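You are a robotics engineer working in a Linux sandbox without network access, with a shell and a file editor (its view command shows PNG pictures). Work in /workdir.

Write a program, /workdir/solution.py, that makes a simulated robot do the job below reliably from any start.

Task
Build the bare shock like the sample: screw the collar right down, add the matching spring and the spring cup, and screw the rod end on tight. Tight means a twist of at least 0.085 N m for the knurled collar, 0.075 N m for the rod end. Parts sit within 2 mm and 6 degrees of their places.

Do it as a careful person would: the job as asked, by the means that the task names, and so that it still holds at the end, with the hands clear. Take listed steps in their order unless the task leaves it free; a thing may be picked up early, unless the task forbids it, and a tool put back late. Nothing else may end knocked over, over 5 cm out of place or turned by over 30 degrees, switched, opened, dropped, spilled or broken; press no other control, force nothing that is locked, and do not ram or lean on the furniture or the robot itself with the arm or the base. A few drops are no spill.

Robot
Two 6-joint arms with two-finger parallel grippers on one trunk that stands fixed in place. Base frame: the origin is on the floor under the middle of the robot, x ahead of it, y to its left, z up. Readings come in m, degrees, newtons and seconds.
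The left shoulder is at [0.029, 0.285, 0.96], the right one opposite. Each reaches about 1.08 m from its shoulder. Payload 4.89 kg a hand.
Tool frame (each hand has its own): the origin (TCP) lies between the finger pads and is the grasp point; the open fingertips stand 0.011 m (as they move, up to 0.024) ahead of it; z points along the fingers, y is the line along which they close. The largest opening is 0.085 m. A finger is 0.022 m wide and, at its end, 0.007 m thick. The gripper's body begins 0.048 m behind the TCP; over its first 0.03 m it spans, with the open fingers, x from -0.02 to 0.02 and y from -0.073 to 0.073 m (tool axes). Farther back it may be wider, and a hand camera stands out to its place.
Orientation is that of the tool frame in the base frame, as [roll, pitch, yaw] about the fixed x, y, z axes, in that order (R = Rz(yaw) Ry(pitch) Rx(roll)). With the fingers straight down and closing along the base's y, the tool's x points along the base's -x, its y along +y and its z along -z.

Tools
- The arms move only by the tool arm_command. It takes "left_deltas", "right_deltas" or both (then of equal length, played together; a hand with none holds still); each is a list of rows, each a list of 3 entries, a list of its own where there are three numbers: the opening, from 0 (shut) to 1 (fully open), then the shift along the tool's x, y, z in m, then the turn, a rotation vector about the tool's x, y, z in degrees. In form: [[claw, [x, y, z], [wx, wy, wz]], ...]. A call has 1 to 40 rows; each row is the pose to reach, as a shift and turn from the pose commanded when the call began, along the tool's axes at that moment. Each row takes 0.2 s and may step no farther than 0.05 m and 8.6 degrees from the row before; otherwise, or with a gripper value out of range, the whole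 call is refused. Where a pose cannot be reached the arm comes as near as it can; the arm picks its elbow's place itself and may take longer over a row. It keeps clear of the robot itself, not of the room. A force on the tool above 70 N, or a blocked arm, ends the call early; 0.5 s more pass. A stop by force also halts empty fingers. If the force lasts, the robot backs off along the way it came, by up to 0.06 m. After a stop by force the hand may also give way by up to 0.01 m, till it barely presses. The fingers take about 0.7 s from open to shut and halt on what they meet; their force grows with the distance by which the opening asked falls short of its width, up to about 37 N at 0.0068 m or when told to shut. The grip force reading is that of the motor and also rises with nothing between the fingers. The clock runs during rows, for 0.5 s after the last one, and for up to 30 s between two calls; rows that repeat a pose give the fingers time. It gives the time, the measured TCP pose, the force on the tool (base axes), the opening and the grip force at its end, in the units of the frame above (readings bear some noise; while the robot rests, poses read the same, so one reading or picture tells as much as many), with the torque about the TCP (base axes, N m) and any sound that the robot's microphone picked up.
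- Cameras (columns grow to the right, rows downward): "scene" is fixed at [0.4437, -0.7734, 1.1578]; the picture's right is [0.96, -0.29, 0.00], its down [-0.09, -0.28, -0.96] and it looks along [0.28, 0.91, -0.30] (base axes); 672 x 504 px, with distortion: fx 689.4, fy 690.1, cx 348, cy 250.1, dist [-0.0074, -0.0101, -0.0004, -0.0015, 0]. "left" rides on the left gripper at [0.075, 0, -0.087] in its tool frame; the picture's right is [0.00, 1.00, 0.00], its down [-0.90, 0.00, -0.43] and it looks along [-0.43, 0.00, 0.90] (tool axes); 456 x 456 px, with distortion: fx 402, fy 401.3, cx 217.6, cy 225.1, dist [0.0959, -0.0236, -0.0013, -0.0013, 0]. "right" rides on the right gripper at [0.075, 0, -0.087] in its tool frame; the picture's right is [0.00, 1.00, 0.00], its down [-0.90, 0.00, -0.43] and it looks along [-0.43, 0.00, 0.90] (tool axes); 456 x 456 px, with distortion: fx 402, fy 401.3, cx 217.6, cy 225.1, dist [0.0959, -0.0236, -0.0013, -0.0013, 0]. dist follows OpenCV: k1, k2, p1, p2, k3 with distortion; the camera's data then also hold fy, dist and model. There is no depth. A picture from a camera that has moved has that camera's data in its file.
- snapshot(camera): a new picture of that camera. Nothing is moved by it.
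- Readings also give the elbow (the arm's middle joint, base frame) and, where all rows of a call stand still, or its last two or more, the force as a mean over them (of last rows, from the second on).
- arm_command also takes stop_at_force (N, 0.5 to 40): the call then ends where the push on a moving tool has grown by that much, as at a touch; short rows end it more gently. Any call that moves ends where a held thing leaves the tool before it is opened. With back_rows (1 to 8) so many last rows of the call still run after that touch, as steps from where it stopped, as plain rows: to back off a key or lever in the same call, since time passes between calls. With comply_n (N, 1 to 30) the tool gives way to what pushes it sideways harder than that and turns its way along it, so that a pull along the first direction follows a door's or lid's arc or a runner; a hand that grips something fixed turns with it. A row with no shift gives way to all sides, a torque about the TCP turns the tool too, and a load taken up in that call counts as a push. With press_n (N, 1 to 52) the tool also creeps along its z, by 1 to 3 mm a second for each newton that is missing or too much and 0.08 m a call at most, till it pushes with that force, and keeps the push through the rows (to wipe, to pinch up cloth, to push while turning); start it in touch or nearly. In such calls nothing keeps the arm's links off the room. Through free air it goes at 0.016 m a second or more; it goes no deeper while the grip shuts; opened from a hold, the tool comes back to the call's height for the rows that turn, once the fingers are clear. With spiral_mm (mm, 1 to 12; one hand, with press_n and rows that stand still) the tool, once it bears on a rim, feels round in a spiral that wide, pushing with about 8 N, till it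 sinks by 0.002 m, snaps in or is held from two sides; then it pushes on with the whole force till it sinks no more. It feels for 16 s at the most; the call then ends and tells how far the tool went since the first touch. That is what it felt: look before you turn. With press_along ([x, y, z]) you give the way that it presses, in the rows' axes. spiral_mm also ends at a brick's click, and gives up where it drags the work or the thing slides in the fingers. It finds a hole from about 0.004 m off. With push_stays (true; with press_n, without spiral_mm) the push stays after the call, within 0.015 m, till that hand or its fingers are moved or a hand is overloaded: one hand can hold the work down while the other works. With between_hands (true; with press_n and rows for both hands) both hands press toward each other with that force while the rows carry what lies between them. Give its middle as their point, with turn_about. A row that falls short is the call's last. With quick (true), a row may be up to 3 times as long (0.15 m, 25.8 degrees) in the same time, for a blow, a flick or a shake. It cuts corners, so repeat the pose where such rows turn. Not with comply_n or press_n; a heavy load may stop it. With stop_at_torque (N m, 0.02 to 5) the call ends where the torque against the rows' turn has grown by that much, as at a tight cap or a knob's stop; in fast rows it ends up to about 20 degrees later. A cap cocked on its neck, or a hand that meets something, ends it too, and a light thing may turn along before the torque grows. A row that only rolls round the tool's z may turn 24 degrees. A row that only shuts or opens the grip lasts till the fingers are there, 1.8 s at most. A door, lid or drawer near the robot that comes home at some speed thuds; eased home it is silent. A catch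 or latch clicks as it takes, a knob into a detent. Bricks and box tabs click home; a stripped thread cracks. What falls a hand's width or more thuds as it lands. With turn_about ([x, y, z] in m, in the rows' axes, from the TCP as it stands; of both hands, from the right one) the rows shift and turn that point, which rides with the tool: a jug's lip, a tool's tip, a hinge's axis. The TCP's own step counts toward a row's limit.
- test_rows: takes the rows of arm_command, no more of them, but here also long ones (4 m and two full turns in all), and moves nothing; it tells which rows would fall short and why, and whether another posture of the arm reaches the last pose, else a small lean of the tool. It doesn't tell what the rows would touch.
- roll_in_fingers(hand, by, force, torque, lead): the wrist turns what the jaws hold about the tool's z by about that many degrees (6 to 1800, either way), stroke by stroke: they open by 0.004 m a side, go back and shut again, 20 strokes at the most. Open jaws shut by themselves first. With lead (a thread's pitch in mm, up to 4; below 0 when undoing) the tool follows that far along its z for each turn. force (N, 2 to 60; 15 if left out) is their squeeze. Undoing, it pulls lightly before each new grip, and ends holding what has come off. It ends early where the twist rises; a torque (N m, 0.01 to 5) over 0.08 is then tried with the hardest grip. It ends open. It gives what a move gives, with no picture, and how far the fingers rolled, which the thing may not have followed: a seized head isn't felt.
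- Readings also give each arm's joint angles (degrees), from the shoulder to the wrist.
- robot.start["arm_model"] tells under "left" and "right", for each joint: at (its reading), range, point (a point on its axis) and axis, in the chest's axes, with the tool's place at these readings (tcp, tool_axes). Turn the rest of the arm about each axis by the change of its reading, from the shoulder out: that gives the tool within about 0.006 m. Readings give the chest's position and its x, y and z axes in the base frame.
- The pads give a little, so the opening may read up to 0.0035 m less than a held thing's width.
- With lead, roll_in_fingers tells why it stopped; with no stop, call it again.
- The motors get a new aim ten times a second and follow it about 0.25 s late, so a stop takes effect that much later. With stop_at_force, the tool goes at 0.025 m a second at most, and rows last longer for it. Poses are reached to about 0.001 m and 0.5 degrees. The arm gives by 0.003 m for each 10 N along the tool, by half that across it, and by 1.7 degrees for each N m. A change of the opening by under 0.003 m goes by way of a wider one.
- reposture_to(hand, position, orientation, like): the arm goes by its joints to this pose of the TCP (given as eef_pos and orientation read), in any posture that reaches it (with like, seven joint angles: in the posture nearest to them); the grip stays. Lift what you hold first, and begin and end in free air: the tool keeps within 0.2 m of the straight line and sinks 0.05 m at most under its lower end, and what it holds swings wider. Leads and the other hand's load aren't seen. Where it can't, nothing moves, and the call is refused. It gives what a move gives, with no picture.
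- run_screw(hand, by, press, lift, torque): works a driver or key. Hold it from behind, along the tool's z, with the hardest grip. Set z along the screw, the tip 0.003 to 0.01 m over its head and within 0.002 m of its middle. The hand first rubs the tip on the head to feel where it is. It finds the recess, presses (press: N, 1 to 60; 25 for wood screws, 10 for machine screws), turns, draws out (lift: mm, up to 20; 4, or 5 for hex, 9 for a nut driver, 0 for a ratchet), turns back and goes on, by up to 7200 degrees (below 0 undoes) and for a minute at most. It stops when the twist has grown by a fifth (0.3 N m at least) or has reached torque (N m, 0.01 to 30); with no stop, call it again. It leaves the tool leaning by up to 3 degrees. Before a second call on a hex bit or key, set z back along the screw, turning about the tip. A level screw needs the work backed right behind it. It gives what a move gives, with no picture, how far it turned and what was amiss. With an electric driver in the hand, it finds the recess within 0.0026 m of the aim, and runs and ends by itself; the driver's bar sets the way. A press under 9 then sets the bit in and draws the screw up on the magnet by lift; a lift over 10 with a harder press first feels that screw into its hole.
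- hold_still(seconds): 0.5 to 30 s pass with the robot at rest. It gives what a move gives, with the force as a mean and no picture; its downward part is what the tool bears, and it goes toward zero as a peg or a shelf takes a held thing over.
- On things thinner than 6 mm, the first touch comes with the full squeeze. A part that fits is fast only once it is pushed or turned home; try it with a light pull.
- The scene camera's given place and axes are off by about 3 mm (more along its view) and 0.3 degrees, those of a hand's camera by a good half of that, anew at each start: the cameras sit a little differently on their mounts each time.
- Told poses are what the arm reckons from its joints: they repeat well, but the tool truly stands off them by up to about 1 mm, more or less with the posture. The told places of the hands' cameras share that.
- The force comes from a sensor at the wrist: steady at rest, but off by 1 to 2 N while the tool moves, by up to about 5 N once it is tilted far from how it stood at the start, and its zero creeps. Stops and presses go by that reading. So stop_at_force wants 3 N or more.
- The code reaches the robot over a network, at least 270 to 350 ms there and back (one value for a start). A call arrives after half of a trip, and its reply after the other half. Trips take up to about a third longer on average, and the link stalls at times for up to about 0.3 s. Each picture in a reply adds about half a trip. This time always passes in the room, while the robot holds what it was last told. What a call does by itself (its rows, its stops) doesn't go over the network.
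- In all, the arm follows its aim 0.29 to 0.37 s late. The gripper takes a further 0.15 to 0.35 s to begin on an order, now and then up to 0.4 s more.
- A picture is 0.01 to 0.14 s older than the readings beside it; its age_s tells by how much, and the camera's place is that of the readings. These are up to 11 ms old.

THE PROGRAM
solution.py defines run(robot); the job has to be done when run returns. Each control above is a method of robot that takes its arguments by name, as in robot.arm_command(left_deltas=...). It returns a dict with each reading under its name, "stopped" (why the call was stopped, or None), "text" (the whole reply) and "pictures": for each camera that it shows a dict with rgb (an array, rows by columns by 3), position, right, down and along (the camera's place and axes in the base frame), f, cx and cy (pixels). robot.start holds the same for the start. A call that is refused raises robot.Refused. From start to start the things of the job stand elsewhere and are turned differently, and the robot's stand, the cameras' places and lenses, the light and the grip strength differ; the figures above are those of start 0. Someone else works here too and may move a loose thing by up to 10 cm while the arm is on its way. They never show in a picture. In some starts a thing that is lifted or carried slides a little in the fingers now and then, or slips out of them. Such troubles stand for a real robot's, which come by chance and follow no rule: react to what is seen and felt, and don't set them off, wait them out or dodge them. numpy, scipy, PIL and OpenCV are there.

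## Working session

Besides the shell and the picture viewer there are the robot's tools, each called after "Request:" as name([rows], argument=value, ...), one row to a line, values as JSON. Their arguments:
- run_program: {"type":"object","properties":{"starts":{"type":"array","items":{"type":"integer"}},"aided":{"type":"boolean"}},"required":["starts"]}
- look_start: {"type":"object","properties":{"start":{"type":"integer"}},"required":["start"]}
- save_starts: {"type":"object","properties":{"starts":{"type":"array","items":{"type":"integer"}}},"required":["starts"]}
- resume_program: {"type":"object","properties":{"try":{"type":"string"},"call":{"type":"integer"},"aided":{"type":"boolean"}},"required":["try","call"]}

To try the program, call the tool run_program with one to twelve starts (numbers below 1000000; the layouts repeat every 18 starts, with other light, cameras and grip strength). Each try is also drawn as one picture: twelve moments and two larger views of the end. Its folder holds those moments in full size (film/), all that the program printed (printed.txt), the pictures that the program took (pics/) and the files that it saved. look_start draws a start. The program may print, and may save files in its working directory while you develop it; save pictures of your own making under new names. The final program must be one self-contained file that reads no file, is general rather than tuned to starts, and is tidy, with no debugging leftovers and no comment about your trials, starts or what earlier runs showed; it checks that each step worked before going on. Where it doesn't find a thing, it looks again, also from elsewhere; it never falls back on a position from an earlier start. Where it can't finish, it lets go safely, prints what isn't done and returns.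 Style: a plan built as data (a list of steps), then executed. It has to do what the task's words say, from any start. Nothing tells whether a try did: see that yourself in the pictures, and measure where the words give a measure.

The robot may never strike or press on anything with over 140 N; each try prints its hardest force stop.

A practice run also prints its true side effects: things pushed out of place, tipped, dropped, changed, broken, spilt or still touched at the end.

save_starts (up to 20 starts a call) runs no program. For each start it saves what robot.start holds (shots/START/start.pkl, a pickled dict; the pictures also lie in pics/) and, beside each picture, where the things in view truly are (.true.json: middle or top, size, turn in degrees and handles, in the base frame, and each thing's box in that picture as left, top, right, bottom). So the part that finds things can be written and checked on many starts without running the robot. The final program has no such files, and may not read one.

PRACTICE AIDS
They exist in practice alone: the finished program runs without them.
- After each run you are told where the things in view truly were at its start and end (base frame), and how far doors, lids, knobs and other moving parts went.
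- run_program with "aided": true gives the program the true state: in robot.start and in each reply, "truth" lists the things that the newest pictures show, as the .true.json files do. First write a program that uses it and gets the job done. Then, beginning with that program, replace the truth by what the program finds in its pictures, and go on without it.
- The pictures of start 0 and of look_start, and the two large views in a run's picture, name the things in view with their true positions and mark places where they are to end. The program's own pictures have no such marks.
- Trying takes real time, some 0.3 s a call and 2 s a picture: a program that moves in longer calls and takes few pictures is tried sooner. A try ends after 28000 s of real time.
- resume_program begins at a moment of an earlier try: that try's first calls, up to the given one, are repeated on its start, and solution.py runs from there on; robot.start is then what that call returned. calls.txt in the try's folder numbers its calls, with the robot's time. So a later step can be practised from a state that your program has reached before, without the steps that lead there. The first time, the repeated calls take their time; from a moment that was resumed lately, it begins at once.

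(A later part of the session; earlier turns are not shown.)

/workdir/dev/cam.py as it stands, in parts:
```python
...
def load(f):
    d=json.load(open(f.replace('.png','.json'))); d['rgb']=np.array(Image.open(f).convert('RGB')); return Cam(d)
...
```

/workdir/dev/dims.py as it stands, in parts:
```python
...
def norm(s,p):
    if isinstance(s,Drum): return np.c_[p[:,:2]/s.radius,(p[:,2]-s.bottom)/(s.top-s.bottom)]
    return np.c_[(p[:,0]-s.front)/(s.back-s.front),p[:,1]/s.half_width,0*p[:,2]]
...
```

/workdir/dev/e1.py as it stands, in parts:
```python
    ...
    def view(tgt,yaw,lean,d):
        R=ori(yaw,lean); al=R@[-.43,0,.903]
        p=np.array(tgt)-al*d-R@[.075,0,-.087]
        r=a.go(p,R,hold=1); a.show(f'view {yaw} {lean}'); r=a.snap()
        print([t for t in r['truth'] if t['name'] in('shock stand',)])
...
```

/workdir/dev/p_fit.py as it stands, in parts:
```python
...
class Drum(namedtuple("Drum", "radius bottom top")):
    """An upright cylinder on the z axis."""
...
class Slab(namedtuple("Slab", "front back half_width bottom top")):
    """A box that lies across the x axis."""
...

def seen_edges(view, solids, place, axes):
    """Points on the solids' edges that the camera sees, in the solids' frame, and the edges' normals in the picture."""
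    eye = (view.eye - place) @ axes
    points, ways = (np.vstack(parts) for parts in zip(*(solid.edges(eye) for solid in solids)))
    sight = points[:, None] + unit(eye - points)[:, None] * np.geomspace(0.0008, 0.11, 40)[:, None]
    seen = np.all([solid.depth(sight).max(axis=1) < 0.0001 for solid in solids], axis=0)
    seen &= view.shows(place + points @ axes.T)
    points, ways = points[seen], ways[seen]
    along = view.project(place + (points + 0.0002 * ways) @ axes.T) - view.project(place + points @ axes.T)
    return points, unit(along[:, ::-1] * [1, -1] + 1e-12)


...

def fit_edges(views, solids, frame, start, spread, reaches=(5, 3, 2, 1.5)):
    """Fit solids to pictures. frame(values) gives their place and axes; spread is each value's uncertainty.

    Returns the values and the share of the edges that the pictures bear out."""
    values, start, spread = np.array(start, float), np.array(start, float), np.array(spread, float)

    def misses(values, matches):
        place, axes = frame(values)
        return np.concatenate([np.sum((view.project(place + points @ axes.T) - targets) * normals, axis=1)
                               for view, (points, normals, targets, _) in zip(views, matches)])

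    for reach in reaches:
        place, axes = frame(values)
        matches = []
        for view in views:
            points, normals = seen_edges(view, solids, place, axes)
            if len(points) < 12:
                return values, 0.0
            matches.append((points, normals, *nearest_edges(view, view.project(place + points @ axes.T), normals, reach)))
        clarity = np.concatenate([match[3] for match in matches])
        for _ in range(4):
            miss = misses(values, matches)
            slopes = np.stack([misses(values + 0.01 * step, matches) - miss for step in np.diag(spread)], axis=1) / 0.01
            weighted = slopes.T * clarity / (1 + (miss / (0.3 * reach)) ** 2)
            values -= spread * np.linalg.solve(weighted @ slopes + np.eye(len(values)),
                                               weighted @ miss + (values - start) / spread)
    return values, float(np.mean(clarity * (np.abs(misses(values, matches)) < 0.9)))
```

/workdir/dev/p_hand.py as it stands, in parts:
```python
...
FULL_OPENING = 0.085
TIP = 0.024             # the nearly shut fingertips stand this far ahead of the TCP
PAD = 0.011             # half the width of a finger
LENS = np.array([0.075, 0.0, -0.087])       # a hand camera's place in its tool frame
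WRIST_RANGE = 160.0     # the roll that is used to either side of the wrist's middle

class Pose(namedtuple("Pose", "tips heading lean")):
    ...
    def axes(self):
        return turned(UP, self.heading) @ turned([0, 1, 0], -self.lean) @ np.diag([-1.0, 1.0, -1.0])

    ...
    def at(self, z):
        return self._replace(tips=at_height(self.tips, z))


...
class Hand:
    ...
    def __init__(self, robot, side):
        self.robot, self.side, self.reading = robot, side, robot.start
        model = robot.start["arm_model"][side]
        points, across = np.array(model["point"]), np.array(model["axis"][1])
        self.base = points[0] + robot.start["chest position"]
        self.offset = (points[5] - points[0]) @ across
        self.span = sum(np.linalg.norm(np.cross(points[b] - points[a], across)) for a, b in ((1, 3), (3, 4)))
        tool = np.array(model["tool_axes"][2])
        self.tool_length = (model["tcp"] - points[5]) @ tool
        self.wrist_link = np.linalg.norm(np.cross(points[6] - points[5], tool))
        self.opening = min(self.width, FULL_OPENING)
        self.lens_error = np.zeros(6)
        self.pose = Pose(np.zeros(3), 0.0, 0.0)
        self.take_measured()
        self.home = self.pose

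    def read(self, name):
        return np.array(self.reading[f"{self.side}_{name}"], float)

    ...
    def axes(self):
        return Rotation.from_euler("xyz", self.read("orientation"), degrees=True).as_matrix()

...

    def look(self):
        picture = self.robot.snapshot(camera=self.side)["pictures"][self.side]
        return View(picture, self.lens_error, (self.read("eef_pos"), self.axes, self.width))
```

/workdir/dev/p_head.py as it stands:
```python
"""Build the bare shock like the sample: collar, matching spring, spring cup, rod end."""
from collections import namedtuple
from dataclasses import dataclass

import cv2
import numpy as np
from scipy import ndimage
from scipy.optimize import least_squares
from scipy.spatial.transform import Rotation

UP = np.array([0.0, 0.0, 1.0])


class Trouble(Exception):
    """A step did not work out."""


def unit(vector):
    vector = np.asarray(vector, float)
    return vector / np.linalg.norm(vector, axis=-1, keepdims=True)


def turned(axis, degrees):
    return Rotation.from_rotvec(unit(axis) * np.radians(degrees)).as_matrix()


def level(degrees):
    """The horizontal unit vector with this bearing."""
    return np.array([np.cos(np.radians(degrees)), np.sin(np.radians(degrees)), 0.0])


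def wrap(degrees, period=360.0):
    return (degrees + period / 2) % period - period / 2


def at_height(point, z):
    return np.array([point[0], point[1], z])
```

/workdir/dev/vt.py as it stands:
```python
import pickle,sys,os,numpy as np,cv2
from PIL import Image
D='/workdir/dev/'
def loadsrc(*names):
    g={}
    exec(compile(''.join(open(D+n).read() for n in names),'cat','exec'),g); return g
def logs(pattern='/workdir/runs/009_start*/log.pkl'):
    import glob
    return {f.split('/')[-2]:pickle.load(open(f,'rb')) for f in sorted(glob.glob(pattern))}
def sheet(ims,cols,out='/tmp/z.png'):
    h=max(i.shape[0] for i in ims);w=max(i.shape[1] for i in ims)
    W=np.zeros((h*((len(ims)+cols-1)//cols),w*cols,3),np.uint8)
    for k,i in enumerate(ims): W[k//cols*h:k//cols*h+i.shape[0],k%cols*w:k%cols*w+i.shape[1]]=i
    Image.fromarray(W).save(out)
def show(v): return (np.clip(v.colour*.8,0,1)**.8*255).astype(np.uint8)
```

```bash
cd /workdir
cat > dev/p_view.py <<'E'

# ---------------------------------------------------------------- pictures

class View:
    """A hand camera's picture, balanced so that the table is white, with the camera's place."""

    def __init__(self, picture, mount, tcp=np.zeros(3), tool=np.eye(3), width=None):
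        self.tcp, self.tool = tcp, tool
        self.eye, self.axes = tcp + tool @ mount[0], mount[1] @ tool.T
        self.focal = np.array([picture["f"], picture.get("fy", picture["f"])])
        self.middle = np.array([picture["cx"], picture["cy"]])
        self.distortion = np.array(picture.get("dist", np.zeros(5)), float)
        rgb = np.asarray(picture["rgb"], np.float32)
        grey = rgb.mean(axis=2)
        low, high = np.percentile(grey, [70, 92])
        self.colour = cv2.GaussianBlur(rgb / np.median(rgb[(grey >= low) & (grey <= high)], axis=0), (0, 0), 0.6)
        self.tone = self.colour.mean(axis=2)
        self.tint = (self.colour - self.tone[..., None]) / (self.tone[..., None] + 0.1)
        self.clear = np.zeros(grey.shape, bool)
        self.clear[1:-1, 1:-1] = True
        if width is not None:
            self.hide_fingers(width)

    def project(self, points):
        local = (points - self.eye) @ self.axes.T
        flat = np.clip(local[..., :2] / np.maximum(local[..., 2:], 1e-3), -1.2, 1.2)
        k1, k2, p1, p2, k3 = self.distortion
        r = np.sum(flat ** 2, axis=-1, keepdims=True)
        skew = np.array([p2, p1])
        bent = flat * (1 + r * (k1 + r * (k2 + r * k3)) + 2 * flat @ skew[:, None]) + r * skew
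        return bent * self.focal + self.middle

    def on_plane(self, pixel, z):
        flat = (np.asarray(pixel, float) - self.middle) / self.focal
        straight = cv2.undistortPoints(flat.reshape(1, 1, 2), np.eye(3), self.distortion).ravel()
        ray = np.append(straight, 1.0) @ self.axes
        return self.eye + ray * (z - self.eye[2]) / ray[2]

    def scale(self, point):
        """Pixels to the metre at a point."""
        return self.focal[0] / ((point - self.eye) @ self.axes[2])

    def filled(self, points):
        """The mask of the convex body round these points."""
        mask = np.zeros(self.tone.shape, np.uint8)
        cv2.fillConvexPoly(mask, cv2.convexHull(np.round(self.project(points)).astype(np.int32)), 1)
        return mask > 0

    def hide_fingers(self, width):
        half, tip = width / 2, np.interp(width, [0.035, 0.06, FULL_OPENING], [TIP, 0.019, 0.011])
        finger = [(0.012, half - 0.001, tip), (0.012, half + 0.010, tip),
                  (0.015, half - 0.001, tip - 0.07), (0.016, half + 0.024, tip - 0.035)]
        link = [(0.016, half + 0.01, tip - 0.036), (0.02, 0.075, -0.022), (0.02, 0.075, -0.05), (0.02, half, -0.05)]
        for corners in (finger, link):
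            for side in (-1, 1):
                body = np.array([(x * face, y * side, z) for x, y, z in corners for face in (-1, 1)])
                self.clear &= ~self.filled(self.tcp + body @ self.tool.T)

    @staticmethod
    def sample(image, pixels):
        grid = pixels.reshape(len(pixels), -1, 2).astype(np.float32)
        values = cv2.remap(image.astype(np.float32), grid[..., 0], grid[..., 1], cv2.INTER_LINEAR)
        return values.reshape(pixels.shape[:-1] + image.shape[2:])

    def shows(self, points):
        return self.sample(self.clear, self.project(points)) > 0.99

    def coloured(self, tint):
        """The mask of what has this tint; without a tint, of what is black."""
        if tint is None:
            ground = cv2.morphologyEx(self.tone, cv2.MORPH_CLOSE, np.ones((61, 61), np.uint8))
            return self.tone < 0.5 * cv2.GaussianBlur(ground, (0, 0), 4)
        along = self.tint @ unit(tint)
        return (along > 0.3) & (along > 0.85 * np.linalg.norm(self.tint, axis=2))

    def plan(self, z, cell):
        """The picture laid flat on a level plane: the cells' places, their tones, and which of them are seen."""
        height, width = self.tone.shape
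        corners = np.array([self.on_plane((u, v), z) for u in (0, width) for v in (0, 0.8 * height)])
        low, high = np.maximum(corners.min(axis=0), self.eye - 0.3), np.minimum(corners.max(axis=0), self.eye + 0.3)
        x, y = np.meshgrid(np.arange(low[0], high[0], cell), np.arange(low[1], high[1], cell))
        places = np.stack([x, y, np.full(x.shape, z)], axis=-1)
        return places, self.sample(self.tone, self.project(places)), self.shows(places)

E
python3 - <<'E'
s=open('/workdir/dev/p_fit.py').read()
a=s.index('def seen_edges')
s=s[:a]+'''class Wire(namedtuple("Wire", "lines")):
    """Straight edges that hide nothing."""

    def edges(self, eye):
        points = [np.linspace(start, end, max(4, int(np.linalg.norm(end - start) / 0.0015))) for start, end in self.lines]
        return np.vstack(points), np.vstack([unit(row[-1] - row[0]) + 0 * row for row in points])

    def depth(self, points):
        return np.full(points.shape[:-1], -1.0)


'''+s[a:]
s+='''
def level_matches(view, z, cell, shapes):
    """Where flat shapes, each given as edge points and directions, match the picture on a level plane.

    Returns (score, place, number of the shape), the best first."""
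    places, tones, seen = view.plan(z, cell)
    slope = cv2.Sobel(tones, cv2.CV_32F, 1, 0) + 1j * cv2.Sobel(tones, cv2.CV_32F, 0, 1)
    field = slope ** 2 / (np.abs(slope) ** 2 + 0.12 ** 2) * ndimage.binary_erosion(seen)
    scores = []
    for points, ways in shapes:
        cells = np.round(points[:, :2] / cell).astype(int)
        reach = np.abs(cells).max()
        stencil = np.zeros((2 * reach + 1, 2 * reach + 1), complex)
        np.add.at(stencil, (cells[:, 1] + reach, cells[:, 0] + reach), -(ways[:, 0] + 1j * ways[:, 1]) ** 2 / len(cells))
        scores.append(sum(cv2.filter2D(side(field), -1, side(stencil), borderType=cv2.BORDER_CONSTANT)
                          for side in (np.real, np.imag)))
    best, which = np.max(scores, axis=0), np.argmax(scores, axis=0)
    peaks = (best == ndimage.maximum_filter(best, 21)) & (best > 0.2)
    return sorted(zip(best[peaks], places[peaks], which[peaks]), key=lambda match: -match[0])


COMPASS = np.array([level(bearing)[:2] for bearing in range(0, 360, 10)])


def extents(pixels):
    """How far an outline reaches in each direction."""
    return np.max(pixels @ COMPASS.T, axis=0)


def fit_outline(view, outline, hull, z, yaws):
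    """Lay a convex body, resting at height z, into an outline; returns its place, its yaw and the misfit in m."""
    target, middle = extents(outline), hull.mean(axis=0)
    place = at_height(view.on_plane(outline.mean(axis=0), z + middle[2]), z)

    def misses(values):
        points = at_height(values, z) + hull @ turned(UP, values[2]).T
        return np.append(extents(view.project(points)) + values[3] - target, 2.0 * (values[3] + 0.7))

    def shape_miss(yaw):
        miss = misses([*place[:2], yaw, -0.7])[:-1]
        return np.linalg.norm(miss - COMPASS @ (COMPASS.T @ miss) * 2 / len(COMPASS))

    fits = [least_squares(misses, [*place[:2], yaw, -0.7], x_scale=[0.001, 0.001, 10, 1], loss="soft_l1", max_nfev=15)
            for yaw in sorted(yaws, key=shape_miss)[:3]]
    best = min(fits, key=lambda fit: fit.cost)
    return at_height(best.x, z), best.x[2], float(np.sqrt(np.mean(best.fun ** 2)) / view.scale(place))

'''
open('/workdir/dev/p_fit.py','w').write(s)
s=open('/workdir/dev/p_hand.py').read()
s=s.replace("LENS = np.array([0.075, 0.0, -0.087])       # a hand camera's place in its tool frame\n","")
s=s.replace("""        self.lens_error = np.zeros(6)
""","""        picture = robot.start["pictures"][side]
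        left, _, right = np.linalg.svd([picture["right"], picture["down"], picture["along"]])
        self.mount = ((picture["position"] - self.read("eef_pos")) @ self.axes, left @ right @ self.axes)
""")
a=s.index("    def look(self)")
s=s[:a]+'''    def snapshot(self):
        return self.robot.snapshot(camera=self.side)["pictures"][self.side]

    def look(self, picture=None):
        return View(picture or self.snapshot(), self.mount, self.read("eef_pos"), self.axes, self.width)

'''
open('/workdir/dev/p_hand.py','w').write(s)
E
cat > dev/p_shapes.py <<'E'

# ---------------------------------------------------------------- the things of the job

def open_pads():
    """The edges of both finger pads that a hand's camera sees when the gripper is wide open, in the tool frame."""
    lines = np.array([[(11, 6.6, -6), (11, 6.6, -34)], [(11, 1.5, -6), (11, 1.5, -34)],
                      [(-11, 0, -7), (-11, 0, -35)], [(-6, 0, 0), (6, 0, 0)], [(11, 1.5, -3.5), (11, 5.5, -3.5)],
                      [(11, 2, -37.4), (11, 5.5, -37.4)]]) / 1000 + [0, 0.0427, 0.011]
    return Wire(np.vstack([lines, lines * [1, -1, 1]]))


def calibrate(mount, pictures):
    """Correct a camera's mount by where its pictures show the wide open fingers; also returns how well they fit."""
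    views, (eye, axes) = [View(picture, mount) for picture in pictures], mount

    def frame(values):
        turn = Rotation.from_rotvec(values[3:]).as_matrix()
        return eye + values[:3] - turn @ eye, turn

    spread = [0.002, 0.002, 0.003, 0.003, 0.003, 0.003]
    starts = [np.append(np.array([x, y, z]) @ axes, np.zeros(3))
              for x in (-0.0015, 0, 0.0015) for y in (-0.002, 0, 0.002) for z in (-0.004, 0, 0.004)]
    values, _ = max((fit_edges(views, [open_pads()], frame, start, spread, (4, 2)) for start in starts),
                    key=lambda fit: fit[1])
    values, share = fit_edges(views, [open_pads()], frame, values * [1, 1, 1, 0, 0, 0], spread, (2, 1.5, 1.5))
    place, turn = frame(values)
    return ((eye - place) @ turn, axes @ turn), share


PLATE = Slab(-0.0313, 0.0313, 0.0446, 0.0, 0.0178)
LABEL = Slab(-0.0292, -0.0151, 0.0351, 0.0, 0.018)
SHOCK = [Slab(-0.0115, 0.0115, 0.0159, 0.0178, 0.0265), Drum(0.0115, 0.0273, 0.0346), Drum(0.0074, 0.0346, 0.0644),
         Drum(0.005, 0.0685, 0.0688), Drum(0.002, 0.0688, 0.0885)]
E
cat >> dev/vt.py <<'E'
SRC=('p_head.py','p_hand.py','p_view.py','p_fit.py','p_shapes.py')
NOM=(np.array([.075,0,-.0868]),np.array([[0,1,0],[-np.cos(.445),0,-np.sin(.445)],[-np.sin(.445),0,np.cos(.445)]]))
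def startpic(s,side):
    import json; f=f'/workdir/runs/{s}/pics/000_{side}.png'; d=json.load(open(f[:-3]+'json')); d['rgb']=np.array(Image.open(f).convert('RGB')); return d
E
cat > /tmp/t.py <<'E'
import sys,time; sys.path.insert(0,'/workdir/dev')
from vt import *
globals().update(loadsrc(*SRC)); L=logs(); np.set_printoptions(precision=2,suppress=True,linewidth=200); M={}
for s,P in L.items():
  for side in('left','right'):
    ov=[p for p in P if p['side']==side and p['tag']=='over']; o=[]
    for pics in([startpic(s,side)],ov,[startpic(s,side)]+ov):
        t=time.process_time(); m,q=calibrate(NOM,pics)
        tgt=(np.array([0,0,.054])-m[0])@m[1].T; t0=(np.array([0,0,.054])-NOM[0])@NOM[1].T
        o+=[(tgt-t0)*1e3,round(q,2)]
    print(s,side,*o,round(time.process_time()-t,1)); M[s,side]=m
pickle.dump(M,open('/workdir/dev/mounts.pkl','wb'))
E
python3 /tmp/t.py
```

```text
009_start20 left [-0.19 -0.06 -0.01] 0.98 [-0.17 -0.05  0.02] 0.96 [-0.17 -0.05  0.02] 0.97 0.3
009_start20 right [-0.6   1.74  2.01] 0.98 [-0.57  1.76  2.05] 0.94 [-0.58  1.77  2.03] 0.96 0.3
009_start21 left [ 0.05 -0.07 -0.17] 0.94 [ 0.05 -0.06 -0.15] 0.91 [ 0.07 -0.04 -0.13] 0.93 0.3
009_start21 right [ 1.28 -0.58  0.39] 0.95 [ 1.31 -0.61  0.45] 0.85 [ 1.29 -0.59  0.42] 0.9 0.3
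009_start23 left [ 0.43 -0.99  2.1 ] 0.97 [ 0.45 -0.97  2.12] 0.93 [ 0.45 -0.96  2.12] 0.95 0.3
009_start23 right [0.02 0.48 0.86] 0.94 [0.06 0.47 0.91] 0.93 [0.03 0.49 0.89] 0.93 0.3
009_start24 left [-0.02 -0.07  0.18] 0.99 [ 0.19 -0.16  0.52] 0.96 [-0.   -0.06  0.2 ] 0.96 0.3
009_start24 right [ 0.78  2.43 -3.13] 0.77 [ 0.78  2.57 -3.36] 0.68 [ 0.74  2.41 -3.08] 0.72 0.3
009_start27 left [ 0.89 -0.05  3.63] 0.97 [ 0.9  -0.01  3.68] 0.96 [ 0.9  -0.04  3.64] 0.97 0.3
009_start27 right [1.47 0.33 2.  ] 0.95 [1.55 0.26 2.05] 0.86 [1.49 0.32 2.02] 0.91 0.3
009_start29 left [ 2.09 -0.32 -1.39] 0.98 [ 2.06 -0.3  -1.38] 0.97 [ 2.08 -0.29 -1.38] 0.97 0.3
009_start29 right [-2.2  -2.61  4.25] 0.99 [-2.19 -2.62  4.28] 0.96 [-2.2  -2.65  4.24] 0.97 0.3
009_start31 left [-0.36  0.15  2.06] 0.97 [-0.36  0.16  2.08] 0.94 [-0.35  0.17  2.08] 0.95 0.3
009_start31 right [ 0.35 -0.45 -0.32] 0.95 [ 0.34 -0.44 -0.31] 0.87 [ 0.38 -0.46 -0.28] 0.93 0.3
009_start33 left [ 0.97 -1.69  1.26] 0.97 [ 0.98 -1.66  1.29] 0.96 [ 0.97 -1.64  1.3 ] 0.96 0.3
009_start33 right [ 0.21 -0.64 -1.  ] 0.97 [ 0.25 -0.67 -1.01] 0.91 [ 0.2  -0.65 -1.  ] 0.94 0.3
```

```bash
cd /workdir; cat > /tmp/t.py <<'E'
import sys,time; sys.path.insert(0,'/workdir/dev')
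from vt import *
globals().update(loadsrc(*SRC)); L=logs(); np.set_printoptions(precision=2,suppress=True,linewidth=200); M={}
s,side='009_start24','right'
pic=startpic(s,side); views=[View(pic,NOM)]; eye,axes=NOM
def frame(values):
    turn = Rotation.from_rotvec(values[3:]).as_matrix()
    return eye + values[:3] - turn @ eye, turn
spread = [0.002, 0.002, 0.003, 0.003, 0.003, 0.003]
R=[]
for x in (-0.0015, 0, 0.0015):
  for y in (-0.002, 0, 0.002):
    for z in (-0.004, 0, 0.004):
        v,q=fit_edges(views,[open_pads()],frame,np.append(np.array([x,y,z])@axes,np.zeros(3)),spread,(4,2)); R.append((q,v))
R.sort(key=lambda r:-r[0])
for q,v in R[:8]: print(round(q,2),v[:3]@axes.T*1e3,np.degrees(v[3:]))
ims=[]
for v in (R[0][1],np.r_[np.array([.71,-.28,2.95])@axes*1e-3,0,0,0]):
    pl,ax=frame(v); w=views[0]; px=w.project(pl+open_pads().edges(0)[0]@ax.T)
    im=cv2.resize((np.clip(w.colour*1.6,0,1)**.7*255).astype(np.uint8),None,fx=4,fy=4,interpolation=cv2.INTER_CUBIC)
    for a in px: cv2.circle(im,tuple(np.round((a+.5)*4-.5).astype(int)),2,(255,0,0),-1)
    ims+= [im[1080:,:400],im[1080:,-500:-100]]
sheet(ims,4)
E
python3 /tmp/t.py
```

```text
0.78 [ 0.82  2.33 -2.88] [0.01 0.01 0.02]
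0.69 [ 0.95 -0.85  3.66] [-0.18  0.01  0.21]
0.64 [ 0.01 -0.02  4.74] [-0.01  0.02 -0.04]
0.63 [-0.01  1.32  1.94] [-0.03  0.02 -0.03]
0.61 [ 1.64 -0.03  4.78] [0.04 0.01 0.04]
0.59 [ 0.94 -0.34  2.59] [-0.02  0.01  0.08]
0.58 [0.01 1.86 0.91] [ 0.1   0.04 -0.1 ]
0.58 [1.68 1.77 1.15] [-0.05  0.02  0.11]
```

View /tmp/z.png

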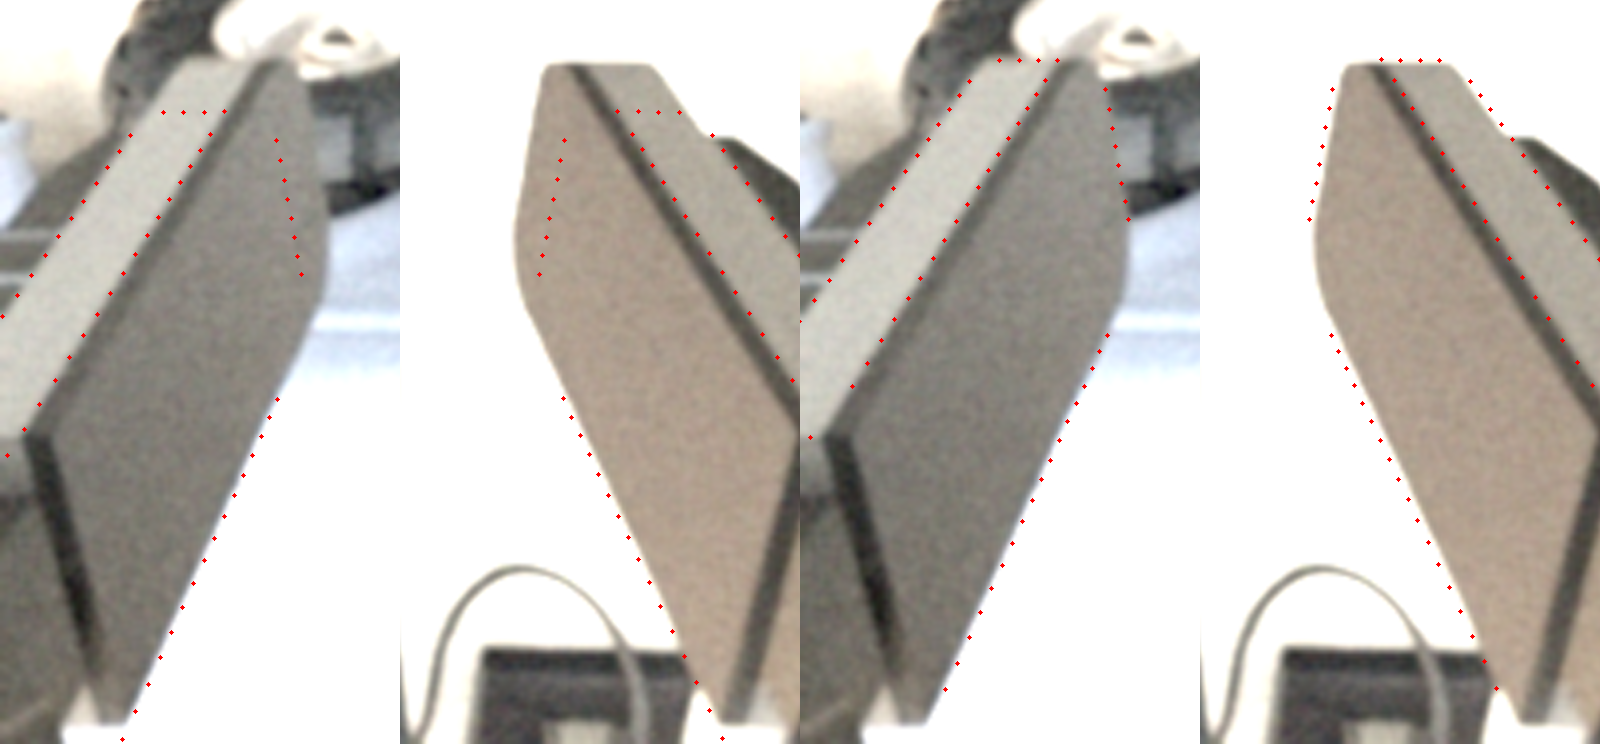

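```bash
cd /workdir; python3 - <<'E'
s=open('dev/p_fit.py').read()
a=s.index('def fit_edges')
s=s[:a]+'''def best_shift(views, solids, place, axes, shifts):
    """Of many shifts of the solids, the one that lays their edges on the clearest edges of the pictures."""
    merit = np.zeros(len(shifts))
    for view in views:
        points, normals = seen_edges(view, solids, place, axes)
        slopes = np.dstack(np.gradient(view.tone)[::-1])
        for point, normal in zip(place + points @ axes.T, normals):
            merit += np.sqrt(np.abs(view.sample(slopes, view.project(point + shifts)) @ normal))
    return shifts[merit.argmax()]


def lattice(reaches, steps):
    """All shifts within these reaches along x, y and z."""
    lines = [np.arange(-reach, reach + step / 2, step) for reach, step in zip(reaches, steps)]
    return np.stack(np.meshgrid(*lines), axis=-1).reshape(-1, 3)


'''+s[a:]
s=s.replace("np.linspace(start, end, max(4, int(np.linalg.norm(end - start) / 0.0015)))","np.linspace(start, end, 10)")
open('dev/p_fit.py','w').write(s)
s=open('dev/p_shapes.py').read()
a=s.index('    spread = [0.002, 0.002, 0.003'); b=s.index('    place, turn = frame(values)')
s=s[:a]+'''    shift = best_shift(views, [open_pads()], np.zeros(3), np.eye(3), lattice([0.005, 0.005, 0.01], [0.0004, 0.0003, 0.0008]))
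    values, share = fit_edges(views, [open_pads()], frame, [*shift, 0, 0, 0], [0.003] * 6, (2, 1.5, 1.5))
'''+s[b:]
open('dev/p_shapes.py','w').write(s)
E
cat > /tmp/t.py <<'E'
import sys,time; sys.path.insert(0,'/workdir/dev')
from vt import *
globals().update(loadsrc(*SRC)); L=logs(); np.set_printoptions(precision=2,suppress=True,linewidth=200); M={}
for s,P in L.items():
  for side in('left','right'):
    ov=[p for p in P if p['side']==side and p['tag']=='over']; o=[]
    for pics in([startpic(s,side)],ov,[startpic(s,side)]+ov):
        t=time.process_time(); m,q=calibrate(NOM,pics)
        tgt=(np.array([0,0,.054])-m[0])@m[1].T; t0=(np.array([0,0,.054])-NOM[0])@NOM[1].T
        o+=[(tgt-t0)*1e3,round(q,2)]
    print(s,side,*o,round(time.process_time()-t,1)); M[s,side]=m
pickle.dump(M,open('/workdir/dev/mounts.pkl','wb'))
q=[]
for k in range(18):
    S=pickle.load(open(f'/workdir/shots/{k}/start.pkl','rb')); q+=[round(calibrate(NOM,[S['pictures'][h]])[1],2) for h in('left','right')]
print(q)
E
python3 /tmp/t.py
```

```text
009_start20 left [-0.19 -0.08 -0.03] 0.93 [-0.18 -0.08  0.  ] 0.9 [-0.18 -0.08 -0.01] 0.91 0.4
009_start20 right [-0.6   1.68  1.96] 0.97 [-0.57  1.75  2.04] 0.91 [-0.58  1.72  2.  ] 0.94 0.4
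009_start21 left [ 0.05 -0.08 -0.18] 0.91 [ 0.06 -0.08 -0.16] 0.87 [ 0.07 -0.05 -0.16] 0.89 0.4
009_start21 right [ 1.29 -0.6   0.38] 0.95 [ 1.32 -0.65  0.44] 0.85 [ 1.31 -0.66  0.4 ] 0.88 0.4
009_start23 left [ 0.45 -1.01  2.08] 0.92 [ 0.46 -0.99  2.1 ] 0.9 [ 0.45 -0.99  2.09] 0.91 0.4
009_start23 right [0.02 0.45 0.83] 0.93 [0.07 0.43 0.9 ] 0.94 [0.04 0.44 0.86] 0.93 0.4
009_start24 left [-0.01 -0.1   0.15] 0.99 [ 0.23 -0.19  0.52] 0.91 [ 0.01 -0.1   0.17] 0.9 0.4
009_start24 right [ 0.8  -0.4   2.83] 0.88 [ 0.78 -0.31  2.85] 0.85 [ 0.79 -0.33  2.84] 0.87 0.4
009_start27 left [ 0.89 -0.11  3.6 ] 0.96 [ 0.9  -0.06  3.67] 0.9 [ 0.9  -0.12  3.62] 0.93 0.4
009_start27 right [1.48 0.33 2.01] 0.95 [1.57 0.23 2.04] 0.87 [1.5  0.29 2.  ] 0.91 0.4
009_start29 left [ 2.08 -0.34 -1.41] 0.97 [ 2.05 -0.32 -1.4 ] 0.96 [ 2.07 -0.32 -1.41] 0.97 0.4
009_start29 right [-2.19 -2.66  4.19] 0.96 [-2.18 -2.66  4.2 ] 0.98 [-2.2  -2.72  4.17] 0.97 0.4
009_start31 left [-0.36  0.13  2.04] 0.93 [-0.36  0.14  2.07] 0.89 [-0.35  0.14  2.05] 0.91 0.4
009_start31 right [ 0.39 -0.5  -0.3 ] 0.94 [ 0.4  -0.53 -0.26] 0.91 [ 0.41 -0.53 -0.26] 0.92 0.4
009_start33 left [ 0.99 -1.68  1.24] 0.94 [ 0.98 -1.65  1.27] 0.95 [ 0.97 -1.63  1.28] 0.94 0.4
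009_start33 right [ 0.21 -0.64 -1.03] 0.96 [ 0.26 -0.7  -1.  ] 0.92 [ 0.21 -0.66 -1.01] 0.93 0.4
[0.93, 0.96, 0.92, 0.94, 0.96, 0.99, 0.92, 0.96, 0.99, 0.92, 0.89, 0.96, 0.9, 0.96, 0.96, 0.89, 0.91, 0.95, 0.99, 0.9, 0.95, 0.92, 0.94, 0.82, 0.9, 0.89, 0.95, 0.94, 0.92, 0.94, 0.91, 0.97, 0.99, 0.98, 0.94, 0.96]
```

```bash
cd /workdir; cat > dev/p_find.py <<'E'
SHAFT_TIP = 0.09

Stand = namedtuple("Stand", "place yaw")


def fit_stand(view, guess, fitted=(), height_spread=0.0001):
    """The stand near a guess, with the solids fitted so far, and how well the picture bears it out."""
    def frame(values):
        axes = Rotation.from_rotvec([*values[4:], 0]).as_matrix() @ turned(UP, values[3])
        return values[:3] + (UP - axes[:, 2]) * SHAFT_TIP, axes

    solids = [PLATE, LABEL, *SHOCK, *fitted]
    shift = best_shift([view], solids, guess.place, turned(UP, guess.yaw), lattice([0.004, 0.004, 0], [0.0005] * 3))
    values, share = fit_edges([view], solids, frame, [*(guess.place + shift), guess.yaw, 0, 0],
                              [0.003, 0.003, height_spread, 3, 0.002, 0.002], (4, 3, 2, 1.5))
    return Stand(values[:3], values[3]), share


def find_stands(view, table, height_spread=0.0001):
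    """All stands in a picture, each with the tint of its spring, or None if it has none."""
    points, ways = (np.vstack(parts) for parts in zip(PLATE.edges(UP), LABEL.edges(UP)))
    yaws = np.arange(-180, 180, 4)
    shapes = [(points @ turned(UP, yaw).T, ways @ turned(UP, yaw).T) for yaw in yaws]
    found = []
    for _, place, which in level_matches(view, table + PLATE.top, 0.0015, shapes)[:5]:
        guess = Stand(at_height(place, table), yaws[which])
        facing = np.degrees(np.arctan2(*(view.eye - place)[1::-1]))
        coils = np.array([guess.place + level(facing + side) * 0.009 + UP * z
                          for side in range(-60, 61, 20) for z in np.linspace(0.052, 0.072, 9)])
        if view.shows(coils).mean() < 0.5:
            continue
        tint = np.median(view.sample(view.tint, view.project(coils[view.shows(coils)])), axis=0)
        sprung = np.linalg.norm(tint) > 0.3
        stand, share = fit_stand(view, guess, FINISHED if sprung else (), height_spread)
        if share > 0.55 and all(np.linalg.norm(stand.place - other.place) > 0.06 for other, _ in found):
            found.append((stand, tint if sprung else None))
    return found


def rings(*sizes):
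    """Points on level circles, each given by its radius and height."""
    return np.array([level(bearing) * radius + UP * z for radius, z in sizes for bearing in range(0, 360, 10)])


@dataclass
class Part:
    name: str
    hull: np.ndarray    # points on its outside, as it stands with its foot at the origin
    tint: object        # its colour; None for black or bare metal

    @property
    def height(self):
        return self.hull[:, 2].max()

    def resting(self, lying):
        """Its hull as it rests on a table, with its middle over the origin; lying, its top end points along x."""
        if not lying:
            return self.hull
        points = (self.hull - UP * self.height / 2) @ np.array([[0, 1, 0], [0, 0, 1], [1, 0, 0]])
        return points - UP * points[:, 2].min()


Sighting = namedtuple("Sighting", "place rest yaw misfit")

ROD_HEAD = rings((0.0065, -0.0035), (0.0065, 0.0035))[:, [0, 2, 1]] + UP * 0.017
COLLAR = Part("collar", rings((0.0125, 0), (0.0125, 0.008)), np.array([2.0, -1.0, -1.0]))
SPRING = Part("spring", rings((0.01, 0), (0.01, 0.032)), None)
ROD_END = Part("rod end", np.vstack([rings((0.0055, 0), (0.0055, 0.011)), ROD_HEAD]), None)
CUP = Part("spring cup", rings((0.008, 0), (0.0115, 0.003), (0.0115, 0.0105)), None)
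FINISHED = [Drum(0.0125, 0.036, 0.044), Drum(0.01, 0.044, 0.076), Drum(0.0115, 0.076, 0.0835), Drum(0.0055, 0.087, 0.107)]


def find_by_outline(view, part, floor):
    """Where a picture shows a coloured or black part; floor(place) is the height of what lies under it."""
    mask = cv2.morphologyEx((view.coloured(part.tint) & view.clear).astype(np.uint8), cv2.MORPH_CLOSE, np.ones((5, 5)))
    hidden = ndimage.binary_dilation(~view.clear)
    sightings = []
    for contour in cv2.findContours(mask, cv2.RETR_LIST, cv2.CHAIN_APPROX_NONE)[0]:
        outline = contour[:, 0]
        place = view.on_plane(outline.mean(axis=0), floor(view.eye) + part.height / 2)
        spans = (extents(outline) + extents(-outline)) / view.scale(place)
        widest = np.linalg.norm(np.ptp(part.hull, axis=0))
        if not 0.3 * widest < spans.max() < 1.2 * widest or hidden[outline[:, 1], outline[:, 0]].any():
            continue
        fits = []
        for rest in ("upright", "lying"):
            yaws = range(0, 360, 10) if part is ROD_END or rest == "lying" else [0]
            place, yaw, misfit = fit_outline(view, outline, part.resting(rest == "lying"), floor(place), yaws)
            fits.append(Sighting(place, rest, yaw, misfit))
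        sightings.append(sorted(fits, key=lambda sighting: sighting.misfit))
    return sightings


CUP_SOLIDS = {"upright": [Drum(0.0115, 0.003, 0.0105), Drum(0.0023, 0.0104, 0.0105)]}


def fit_cup(view, guess, rest):
    shift = best_shift([view], CUP_SOLIDS[rest], guess, np.eye(3), lattice([0.003, 0.003, 0], [0.0004] * 3))
    values, share = fit_edges([view], CUP_SOLIDS[rest], lambda values: (at_height(values, guess[2]), np.eye(3)),
                              (guess + shift)[:2], [0.003, 0.003], (2, 1.5))
    return Sighting(at_height(values, guess[2]), rest, 0.0, 1 - share)


def find_cup(view, table):
    circles = [solid.edges(UP) for solid in CUP_SOLIDS["upright"]]
    shape = tuple(np.vstack(parts) for parts in zip(*circles))
    return [(score, fit_cup(view, at_height(place, table), "upright"))
            for score, place, _ in level_matches(view, table + CUP.height, 0.0007, [shape])[:6]]

E
sed -i "s/'p_shapes.py')/'p_shapes.py','p_find.py')/" dev/vt.py
cat > /tmp/t.py <<'E'
import sys,time; sys.path.insert(0,'/workdir/dev')
from vt import *
globals().update(loadsrc(*SRC)); L=logs(); np.set_printoptions(precision=2,suppress=True,linewidth=200); M=pickle.load(open('/workdir/dev/mounts.pkl','rb'))
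for s,P in L.items():
  for p in P:
    if p['tag'] not in('over','stand'): continue
    v=View(p,M[s,p['side']],*p['hand']); t=time.process_time(); o=[]
    for st,tint in find_stands(v,.74,.005):
        T=p['truth'].get('shock stand' if tint is None else 'sample shock',{'centre':[0,0,0]})['centre']
        o+=['|',(st.place-[T[0],T[1],.74])*1e3,round(st.yaw,1),tint,round(fit_stand(v,st,() if tint is None else FINISHED)[1],2)]
    print(s[-2:],p['side'][0],p['tag'],*o,round(time.process_time()-t,1))
E
python3 /tmp/t.py
```

```text
20 l over | [ 0.32 -0.1   0.02] -0.0 None 0.89 | [ 1.45  0.61 -1.64] 0.3 [-0.31 -0.11  0.42] 0.8 1.3
20 r over | [-0.23 -0.23  2.44] 0.3 None 0.87 1.1
20 l stand | [ 0.08 -0.86 -1.66] -0.2 None 0.88 0.9
20 l stand | [-0.22 -0.03  0.19] -0.1 None 0.91 0.9
20 l stand | [ 0.05 -0.26 -0.04] -0.0 None 0.88 0.6
21 l over | [-0.51 -0.66  2.64] 0.2 [-0.32 -0.12  0.43] 0.69 | [ 0.69 -0.72  0.14] -0.0 None 0.85 1.2
21 r over | [-0.09 -1.59  1.4 ] -0.1 None 0.8 | [ -0.22 126.59   1.98] -0.1 None 0.58 1.2
21 r stand | [ 0.81 -1.34  0.07] 0.0 None 0.85 0.8
21 r stand | [ 0.46 -1.14  0.42] -0.0 None 0.87 0.9
21 r stand | [ 0.65 -0.95  0.2 ] 0.0 None 0.87 0.9
23 l over | [-0.24  0.04 -0.89] -0.1 None 0.83 | [-1.26 -0.13  1.35] -0.2 [-0.33 -0.12  0.44] 0.75 1.3
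23 r over | [ 0.37 -0.18  1.06] 0.0 None 0.79 1.0
23 l stand | [-0.02 -0.54 -2.09] -0.1 None 0.83 0.9
23 l stand | [0.18 0.47 0.06] 0.1 None 0.88 0.9
23 l stand | [-0.07  0.15 -0.07] -0.0 None 0.82 0.7
24 l over | [ 0.55 -0.83  1.5 ] 0.2 [-0.31 -0.1   0.42] 0.87 1.1
24 r over | [-0.57 -1.7   0.99] -0.2 None 0.75 1.0
24 r stand | [-0.19 -1.01  0.23] -0.1 None 0.8 0.9
24 r stand | [-0.1  -1.22  0.97] -0.3 None 0.84 | [ 0.94  1.83 -0.9 ] -180.2 [-0.32 -0.1   0.42] 0.62 1.0
24 r stand | [-0.36 -1.1   1.2 ] -0.3 None 0.83 0.9
27 l over | [ 0.12  0.11 -1.06] 0.0 None 0.87 | [ 3.12  0.65 -5.74] -0.4 [-0.32 -0.12  0.45] 0.75 1.2
27 r over | [-0.03  0.09  0.93] -0.1 None 0.72 1.1
27 l stand | [ 0.32 -0.6  -1.55] -0.1 None 0.79 0.9
27 l stand | [-0.    0.36  0.47] -0.0 None 0.84 1.0
27 l stand | [0.04 0.11 0.03] 0.0 None 0.84 0.8
29 l over | [ 0.27 -0.38 -1.51] -0.2 [-0.33 -0.12  0.44] 0.74 | [-0.47 -0.55 -0.79] -0.1 None 0.94 1.3
29 r over | [-1.18 -0.82  0.85] 0.2 None 0.91 | [ 0.87  0.76 -2.72] 0.8 [-0.29 -0.11  0.4 ] 0.8 1.2
29 r stand | [-0.35 -0.27 -0.71] 0.1 None 0.9 0.7
29 r stand | [ 0.01 -0.56 -0.61] 0.0 None 0.9 0.8
29 r stand | [-0.29 -0.14 -0.67] -0.0 None 0.92 0.8
31 l over | [ 0.83 -0.13 -1.14] -0.1 [-0.32 -0.11  0.43] 0.77 | [ 0.07 -0.02 -0.01] 0.0 None 0.94 1.2
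31 r over | [0.06 0.27 0.41] 0.1 None 0.8 1.0
31 r stand | [-0.24 -0.39  0.84] 0.2 None 0.85 0.7
31 r stand | [ 0.21 -0.32  1.27] 0.2 None 0.85 0.9
31 r stand | [-0.32 -0.43  0.95] 0.2 None 0.86 0.9
33 l over | [-0.15 -0.47 -0.19] 0.1 None 0.85 | [ 0.08 -0.22 -0.5 ] 0.1 [-0.32 -0.11  0.44] 0.77 1.3
33 r over | [-0.46 -0.16  1.34] 0.1 None 0.85 1.2
33 l stand | [-0.07 -1.02 -1.93] -0.2 None 0.82 0.9
33 l stand | [ 0.11 -0.02  0.04] 0.0 None 0.87 0.9
33 l stand | [-0.25 -0.25 -0.2 ] -0.0 None 0.88 0.7
```

```bash
cd /workdir; cat > /tmp/t.py <<'E'
import sys,time; sys.path.insert(0,'/workdir/dev')
from vt import *
globals().update(loadsrc(*SRC)); L=logs(); np.set_printoptions(precision=1,suppress=True,linewidth=200); M=pickle.load(open('/workdir/dev/mounts.pkl','rb'))
SPRING.tint=np.array([-.32,-.11,.43])
for part,name in((COLLAR,'knurled collar'),(SPRING,'blue coil spring'),(ROD_END,'rod end'),(CUP,'spring cup')):
  print('==',name); fp=[]; miss=[]; O={'over':[],'stan':[],'near':[]}
  for s,P in L.items():
    for i,p in enumerate(P):
      if p['tag'][:4] not in O: continue
      v=View(p,M[s,p['side']],*p['hand']); T=p['truth'].get(name); got=False
      if part is CUP: S=[[f,Sighting(0,0,0,sc/1e3)] for sc,f in find_cup(v,.74)]; S=[[a._replace(misfit=a.misfit/1e3),b] for a,b in S]
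      else: S=find_by_outline(v,part,lambda q:.74)
      for f,f2 in S:
        if T and np.linalg.norm(f.place[:2]-T['centre'][:2])<.008:
            got=True; e=(f.place[:2]-T['centre'][:2])*1e3
            if p['tag'][:4]!='near' or p['tag'][5:9]==name[:4]: O[p['tag'][:4]].append('%s:%.1f,%.1f %s%s %.2f/%.2f'%(s[-2:],*e,f.rest[0],' %.0f'%wrap(f.yaw-T['yaw'],180) if part is ROD_END else '',f.misfit*1e3,f2.misfit*1e3))
        else: fp.append((round(f.misfit*1e3,2),round(f2.misfit*1e3,2),s[-2:],i))
      if T and not got and v.shows(np.array([T['centre']])+[[.012,0,0],[-.012,0,0],[0,.012,0],[0,-.012,0]]).all(): miss.append((s[-2:],i))
  for k in ('over','near'): print(k,' | '.join(O[k]))
  print('false',sorted(fp)[:8]); print('miss',miss)
E
python3 /tmp/t.py
```

```text
== knurled collar
over 20:-5.0,4.9 l 2.18/2.48 | 20:-0.1,0.1 u 0.25/0.69 | 20:-4.5,-0.1 l 1.77/1.97 | 20:0.9,0.4 u 0.21/1.05 | 21:1.0,-0.8 u 1.82/2.07 | 21:0.9,-1.0 u 0.25/1.83 | 23:0.8,-0.2 u 1.75/1.92 | 23:0.8,-0.3 u 0.23/1.80 | 24:-2.3,2.9 l 2.01/2.34 | 24:1.0,-1.5 u 0.28/1.19 | 24:0.1,-1.7 u 1.75/1.93 | 24:0.1,-1.4 u 0.32/1.69 | 27:-5.4,0.2 l 1.87/2.10 | 27:0.5,0.2 u 0.19/0.88 | 29:-0.4,-0.6 u 1.55/2.38 | 29:-0.4,-0.5 u 0.22/2.47 | 31:-3.4,2.4 l 1.80/1.98 | 31:0.9,0.5 u 0.21/1.37 | 33:-3.0,3.6 l 2.01/2.23 | 33:-0.6,-0.5 u 0.29/1.51 | 33:-0.1,0.5 u 1.70/2.08 | 33:-0.1,0.6 u 0.26/2.11
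near 20:-4.2,-1.7 l 1.85/2.12 | 20:0.3,0.1 u 0.14/1.43 | 21:-3.0,-2.1 l 1.98/2.04 | 21:1.1,-0.5 u 0.16/1.67 | 23:-3.9,-1.6 l 1.95/2.06 | 23:0.1,0.1 u 0.15/1.70 | 24:-3.9,-3.0 l 2.02/2.06 | 24:0.1,-0.9 u 0.17/1.67 | 27:-4.7,-1.6 l 1.88/2.19 | 27:0.0,0.2 u 0.11/1.39 | 29:-0.9,-0.4 u 2.00/2.02 | 29:-0.8,-0.2 u 0.16/1.75 | 31:-3.6,-1.3 l 1.92/2.08 | 31:0.5,0.2 u 0.17/1.65 | 33:-4.4,2.5 l 1.98/2.05 | 33:-0.8,0.3 u 0.16/1.76
false [(0.62, 0.96, '23', 0), (0.63, 1.01, '20', 0), (0.63, 1.01, '27', 0), (0.63, 1.2, '31', 1), (0.64, 1.06, '31', 0), (0.68, 1.12, '29', 0), (0.71, 0.82, '21', 0), (0.77, 1.72, '21', 0)]
miss []
== blue coil spring
over 20:0.6,0.6 u 0.19/1.88 | 20:1.2,1.1 u 0.38/1.31 | 21:-0.1,-0.7 u 1.49/3.97 | 21:0.4,-0.9 u 0.28/3.25 | 23:0.3,-0.5 u 2.16/4.86 | 23:0.7,-0.3 u 0.15/2.75 | 24:0.5,-0.9 u 0.26/2.07 | 24:-0.3,-1.3 u 0.32/1.56 | 27:-0.8,-0.2 u 1.89/4.05 | 27:-0.3,-0.1 u 0.16/2.98 | 29:-0.7,-0.3 u 2.70/4.47 | 29:-0.6,-0.3 u 0.19/2.46 | 31:-0.5,0.8 u 0.33/2.00 | 31:-0.8,0.6 u 3.18/4.65 | 31:-0.7,0.6 u 0.20/2.25 | 33:-0.8,0.8 u 1.67/4.34 | 33:-0.6,0.2 u 0.17/2.95 | 33:-0.6,0.5 u 0.30/1.94
near 20:0.1,0.6 u 0.18/1.47 | 21:-0.2,-0.6 u 0.29/1.55 | 23:0.2,-0.1 u 0.20/1.50 | 24:0.1,-1.1 u 0.24/1.55 | 27:0.1,-0.1 u 0.34/1.59 | 29:-1.0,-0.1 u 0.35/1.76 | 31:-0.5,0.2 u 0.25/1.60 | 33:-0.9,0.5 u 0.23/1.57
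false [(1.02, 1.4, '24', 3), (1.62, 1.74, '29', 3), (2.42, 2.71, '24', 0), (2.54, 2.82, '27', 0), (2.57, 2.99, '20', 0), (2.64, 2.89, '31', 0), (2.75, 2.89, '23', 0), (2.76, 2.76, '29', 0)]
miss []
== rod end
over 20:0.3,0.4 u 1 0.21/0.86 | 20:0.9,0.1 u -2 0.14/1.69 | 21:0.5,-0.6 u -2 0.46/2.53 | 23:0.4,0.0 u 2 0.18/0.89 | 24:0.2,-0.2 u -2 0.37/0.81 | 24:-0.4,-1.5 u -6 0.18/1.68 | 27:0.3,0.8 u -15 0.37/1.00 | 29:-1.2,-0.8 u 4 0.20/1.87 | 31:0.5,-0.1 u -1 0.24/1.73 | 33:0.0,-0.0 u 4 0.17/1.34 | 33:0.2,-0.2 u -3 0.23/1.71
near 20:0.2,0.3 u -1 0.16/0.89 | 21:0.3,-0.3 u -2 0.17/0.95 | 23:-0.0,-0.0 u 0 0.07/1.32 | 24:0.2,-0.5 u -6 0.37/0.71 | 27:0.4,0.3 u 1 0.16/0.95 | 29:-1.0,-0.9 u 1 0.12/0.97 | 31:0.1,-0.6 u 0 0.13/1.34 | 33:-0.2,-0.0 u 0 0.12/1.37
false [(0.41, 0.94, '23', 0), (0.42, 1.01, '20', 1), (0.43, 1.01, '33', 1), (0.49, 1.8, '31', 3), (0.53, 0.65, '31', 1), (0.58, 2.37, '24', 7), (0.63, 0.79, '29', 1), (0.64, 1.85, '31', 3)]
miss []
== spring cup
over 20:-0.3,-0.2 u 0.22/0.98 | 20:0.7,0.2 u 0.23/0.68 | 21:-0.1,-1.8 u 0.39/0.84 | 23:-0.9,-0.3 u 0.44/0.95 | 23:1.2,-0.2 u 0.32/0.53 | 24:1.2,-1.0 u 0.26/0.90 | 24:0.3,-1.7 u 0.50/0.81 | 27:-0.2,0.1 u 0.47/0.98 | 27:-0.2,-0.3 u 0.22/0.60 | 29:-0.7,0.2 u 0.42/0.78 | 29:-1.3,-0.9 u 0.17/0.62 | 31:1.1,-0.0 u 0.41/0.85 | 33:0.6,-0.3 u 0.45/0.99 | 33:-0.2,0.6 u 0.28/0.68
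near 20:-0.6,-0.2 u 0.47/0.86 | 21:0.4,-0.7 u 0.14/0.73 | 23:0.2,-0.0 u 0.20/0.80 | 24:0.9,-1.3 u 0.47/0.77 | 27:-0.2,0.0 u 0.66/0.84 | 29:-0.7,-0.1 u 0.45/0.84 | 31:-0.2,-0.6 u 0.28/0.79 | 33:0.2,0.1 u 0.53/0.89
false [(0.17, np.float32(0.62), '23', 6), (0.19, np.float32(0.64), '20', 2), (0.22, np.float32(0.83), '29', 1), (0.23, np.float32(0.72), '21', 1), (0.24, np.float32(0.59), '24', 6), (0.25, np.float32(0.66), '31', 6), (0.27, np.float32(0.69), '23', 1), (0.29, np.float32(0.4), '21', 3)]
miss []
```

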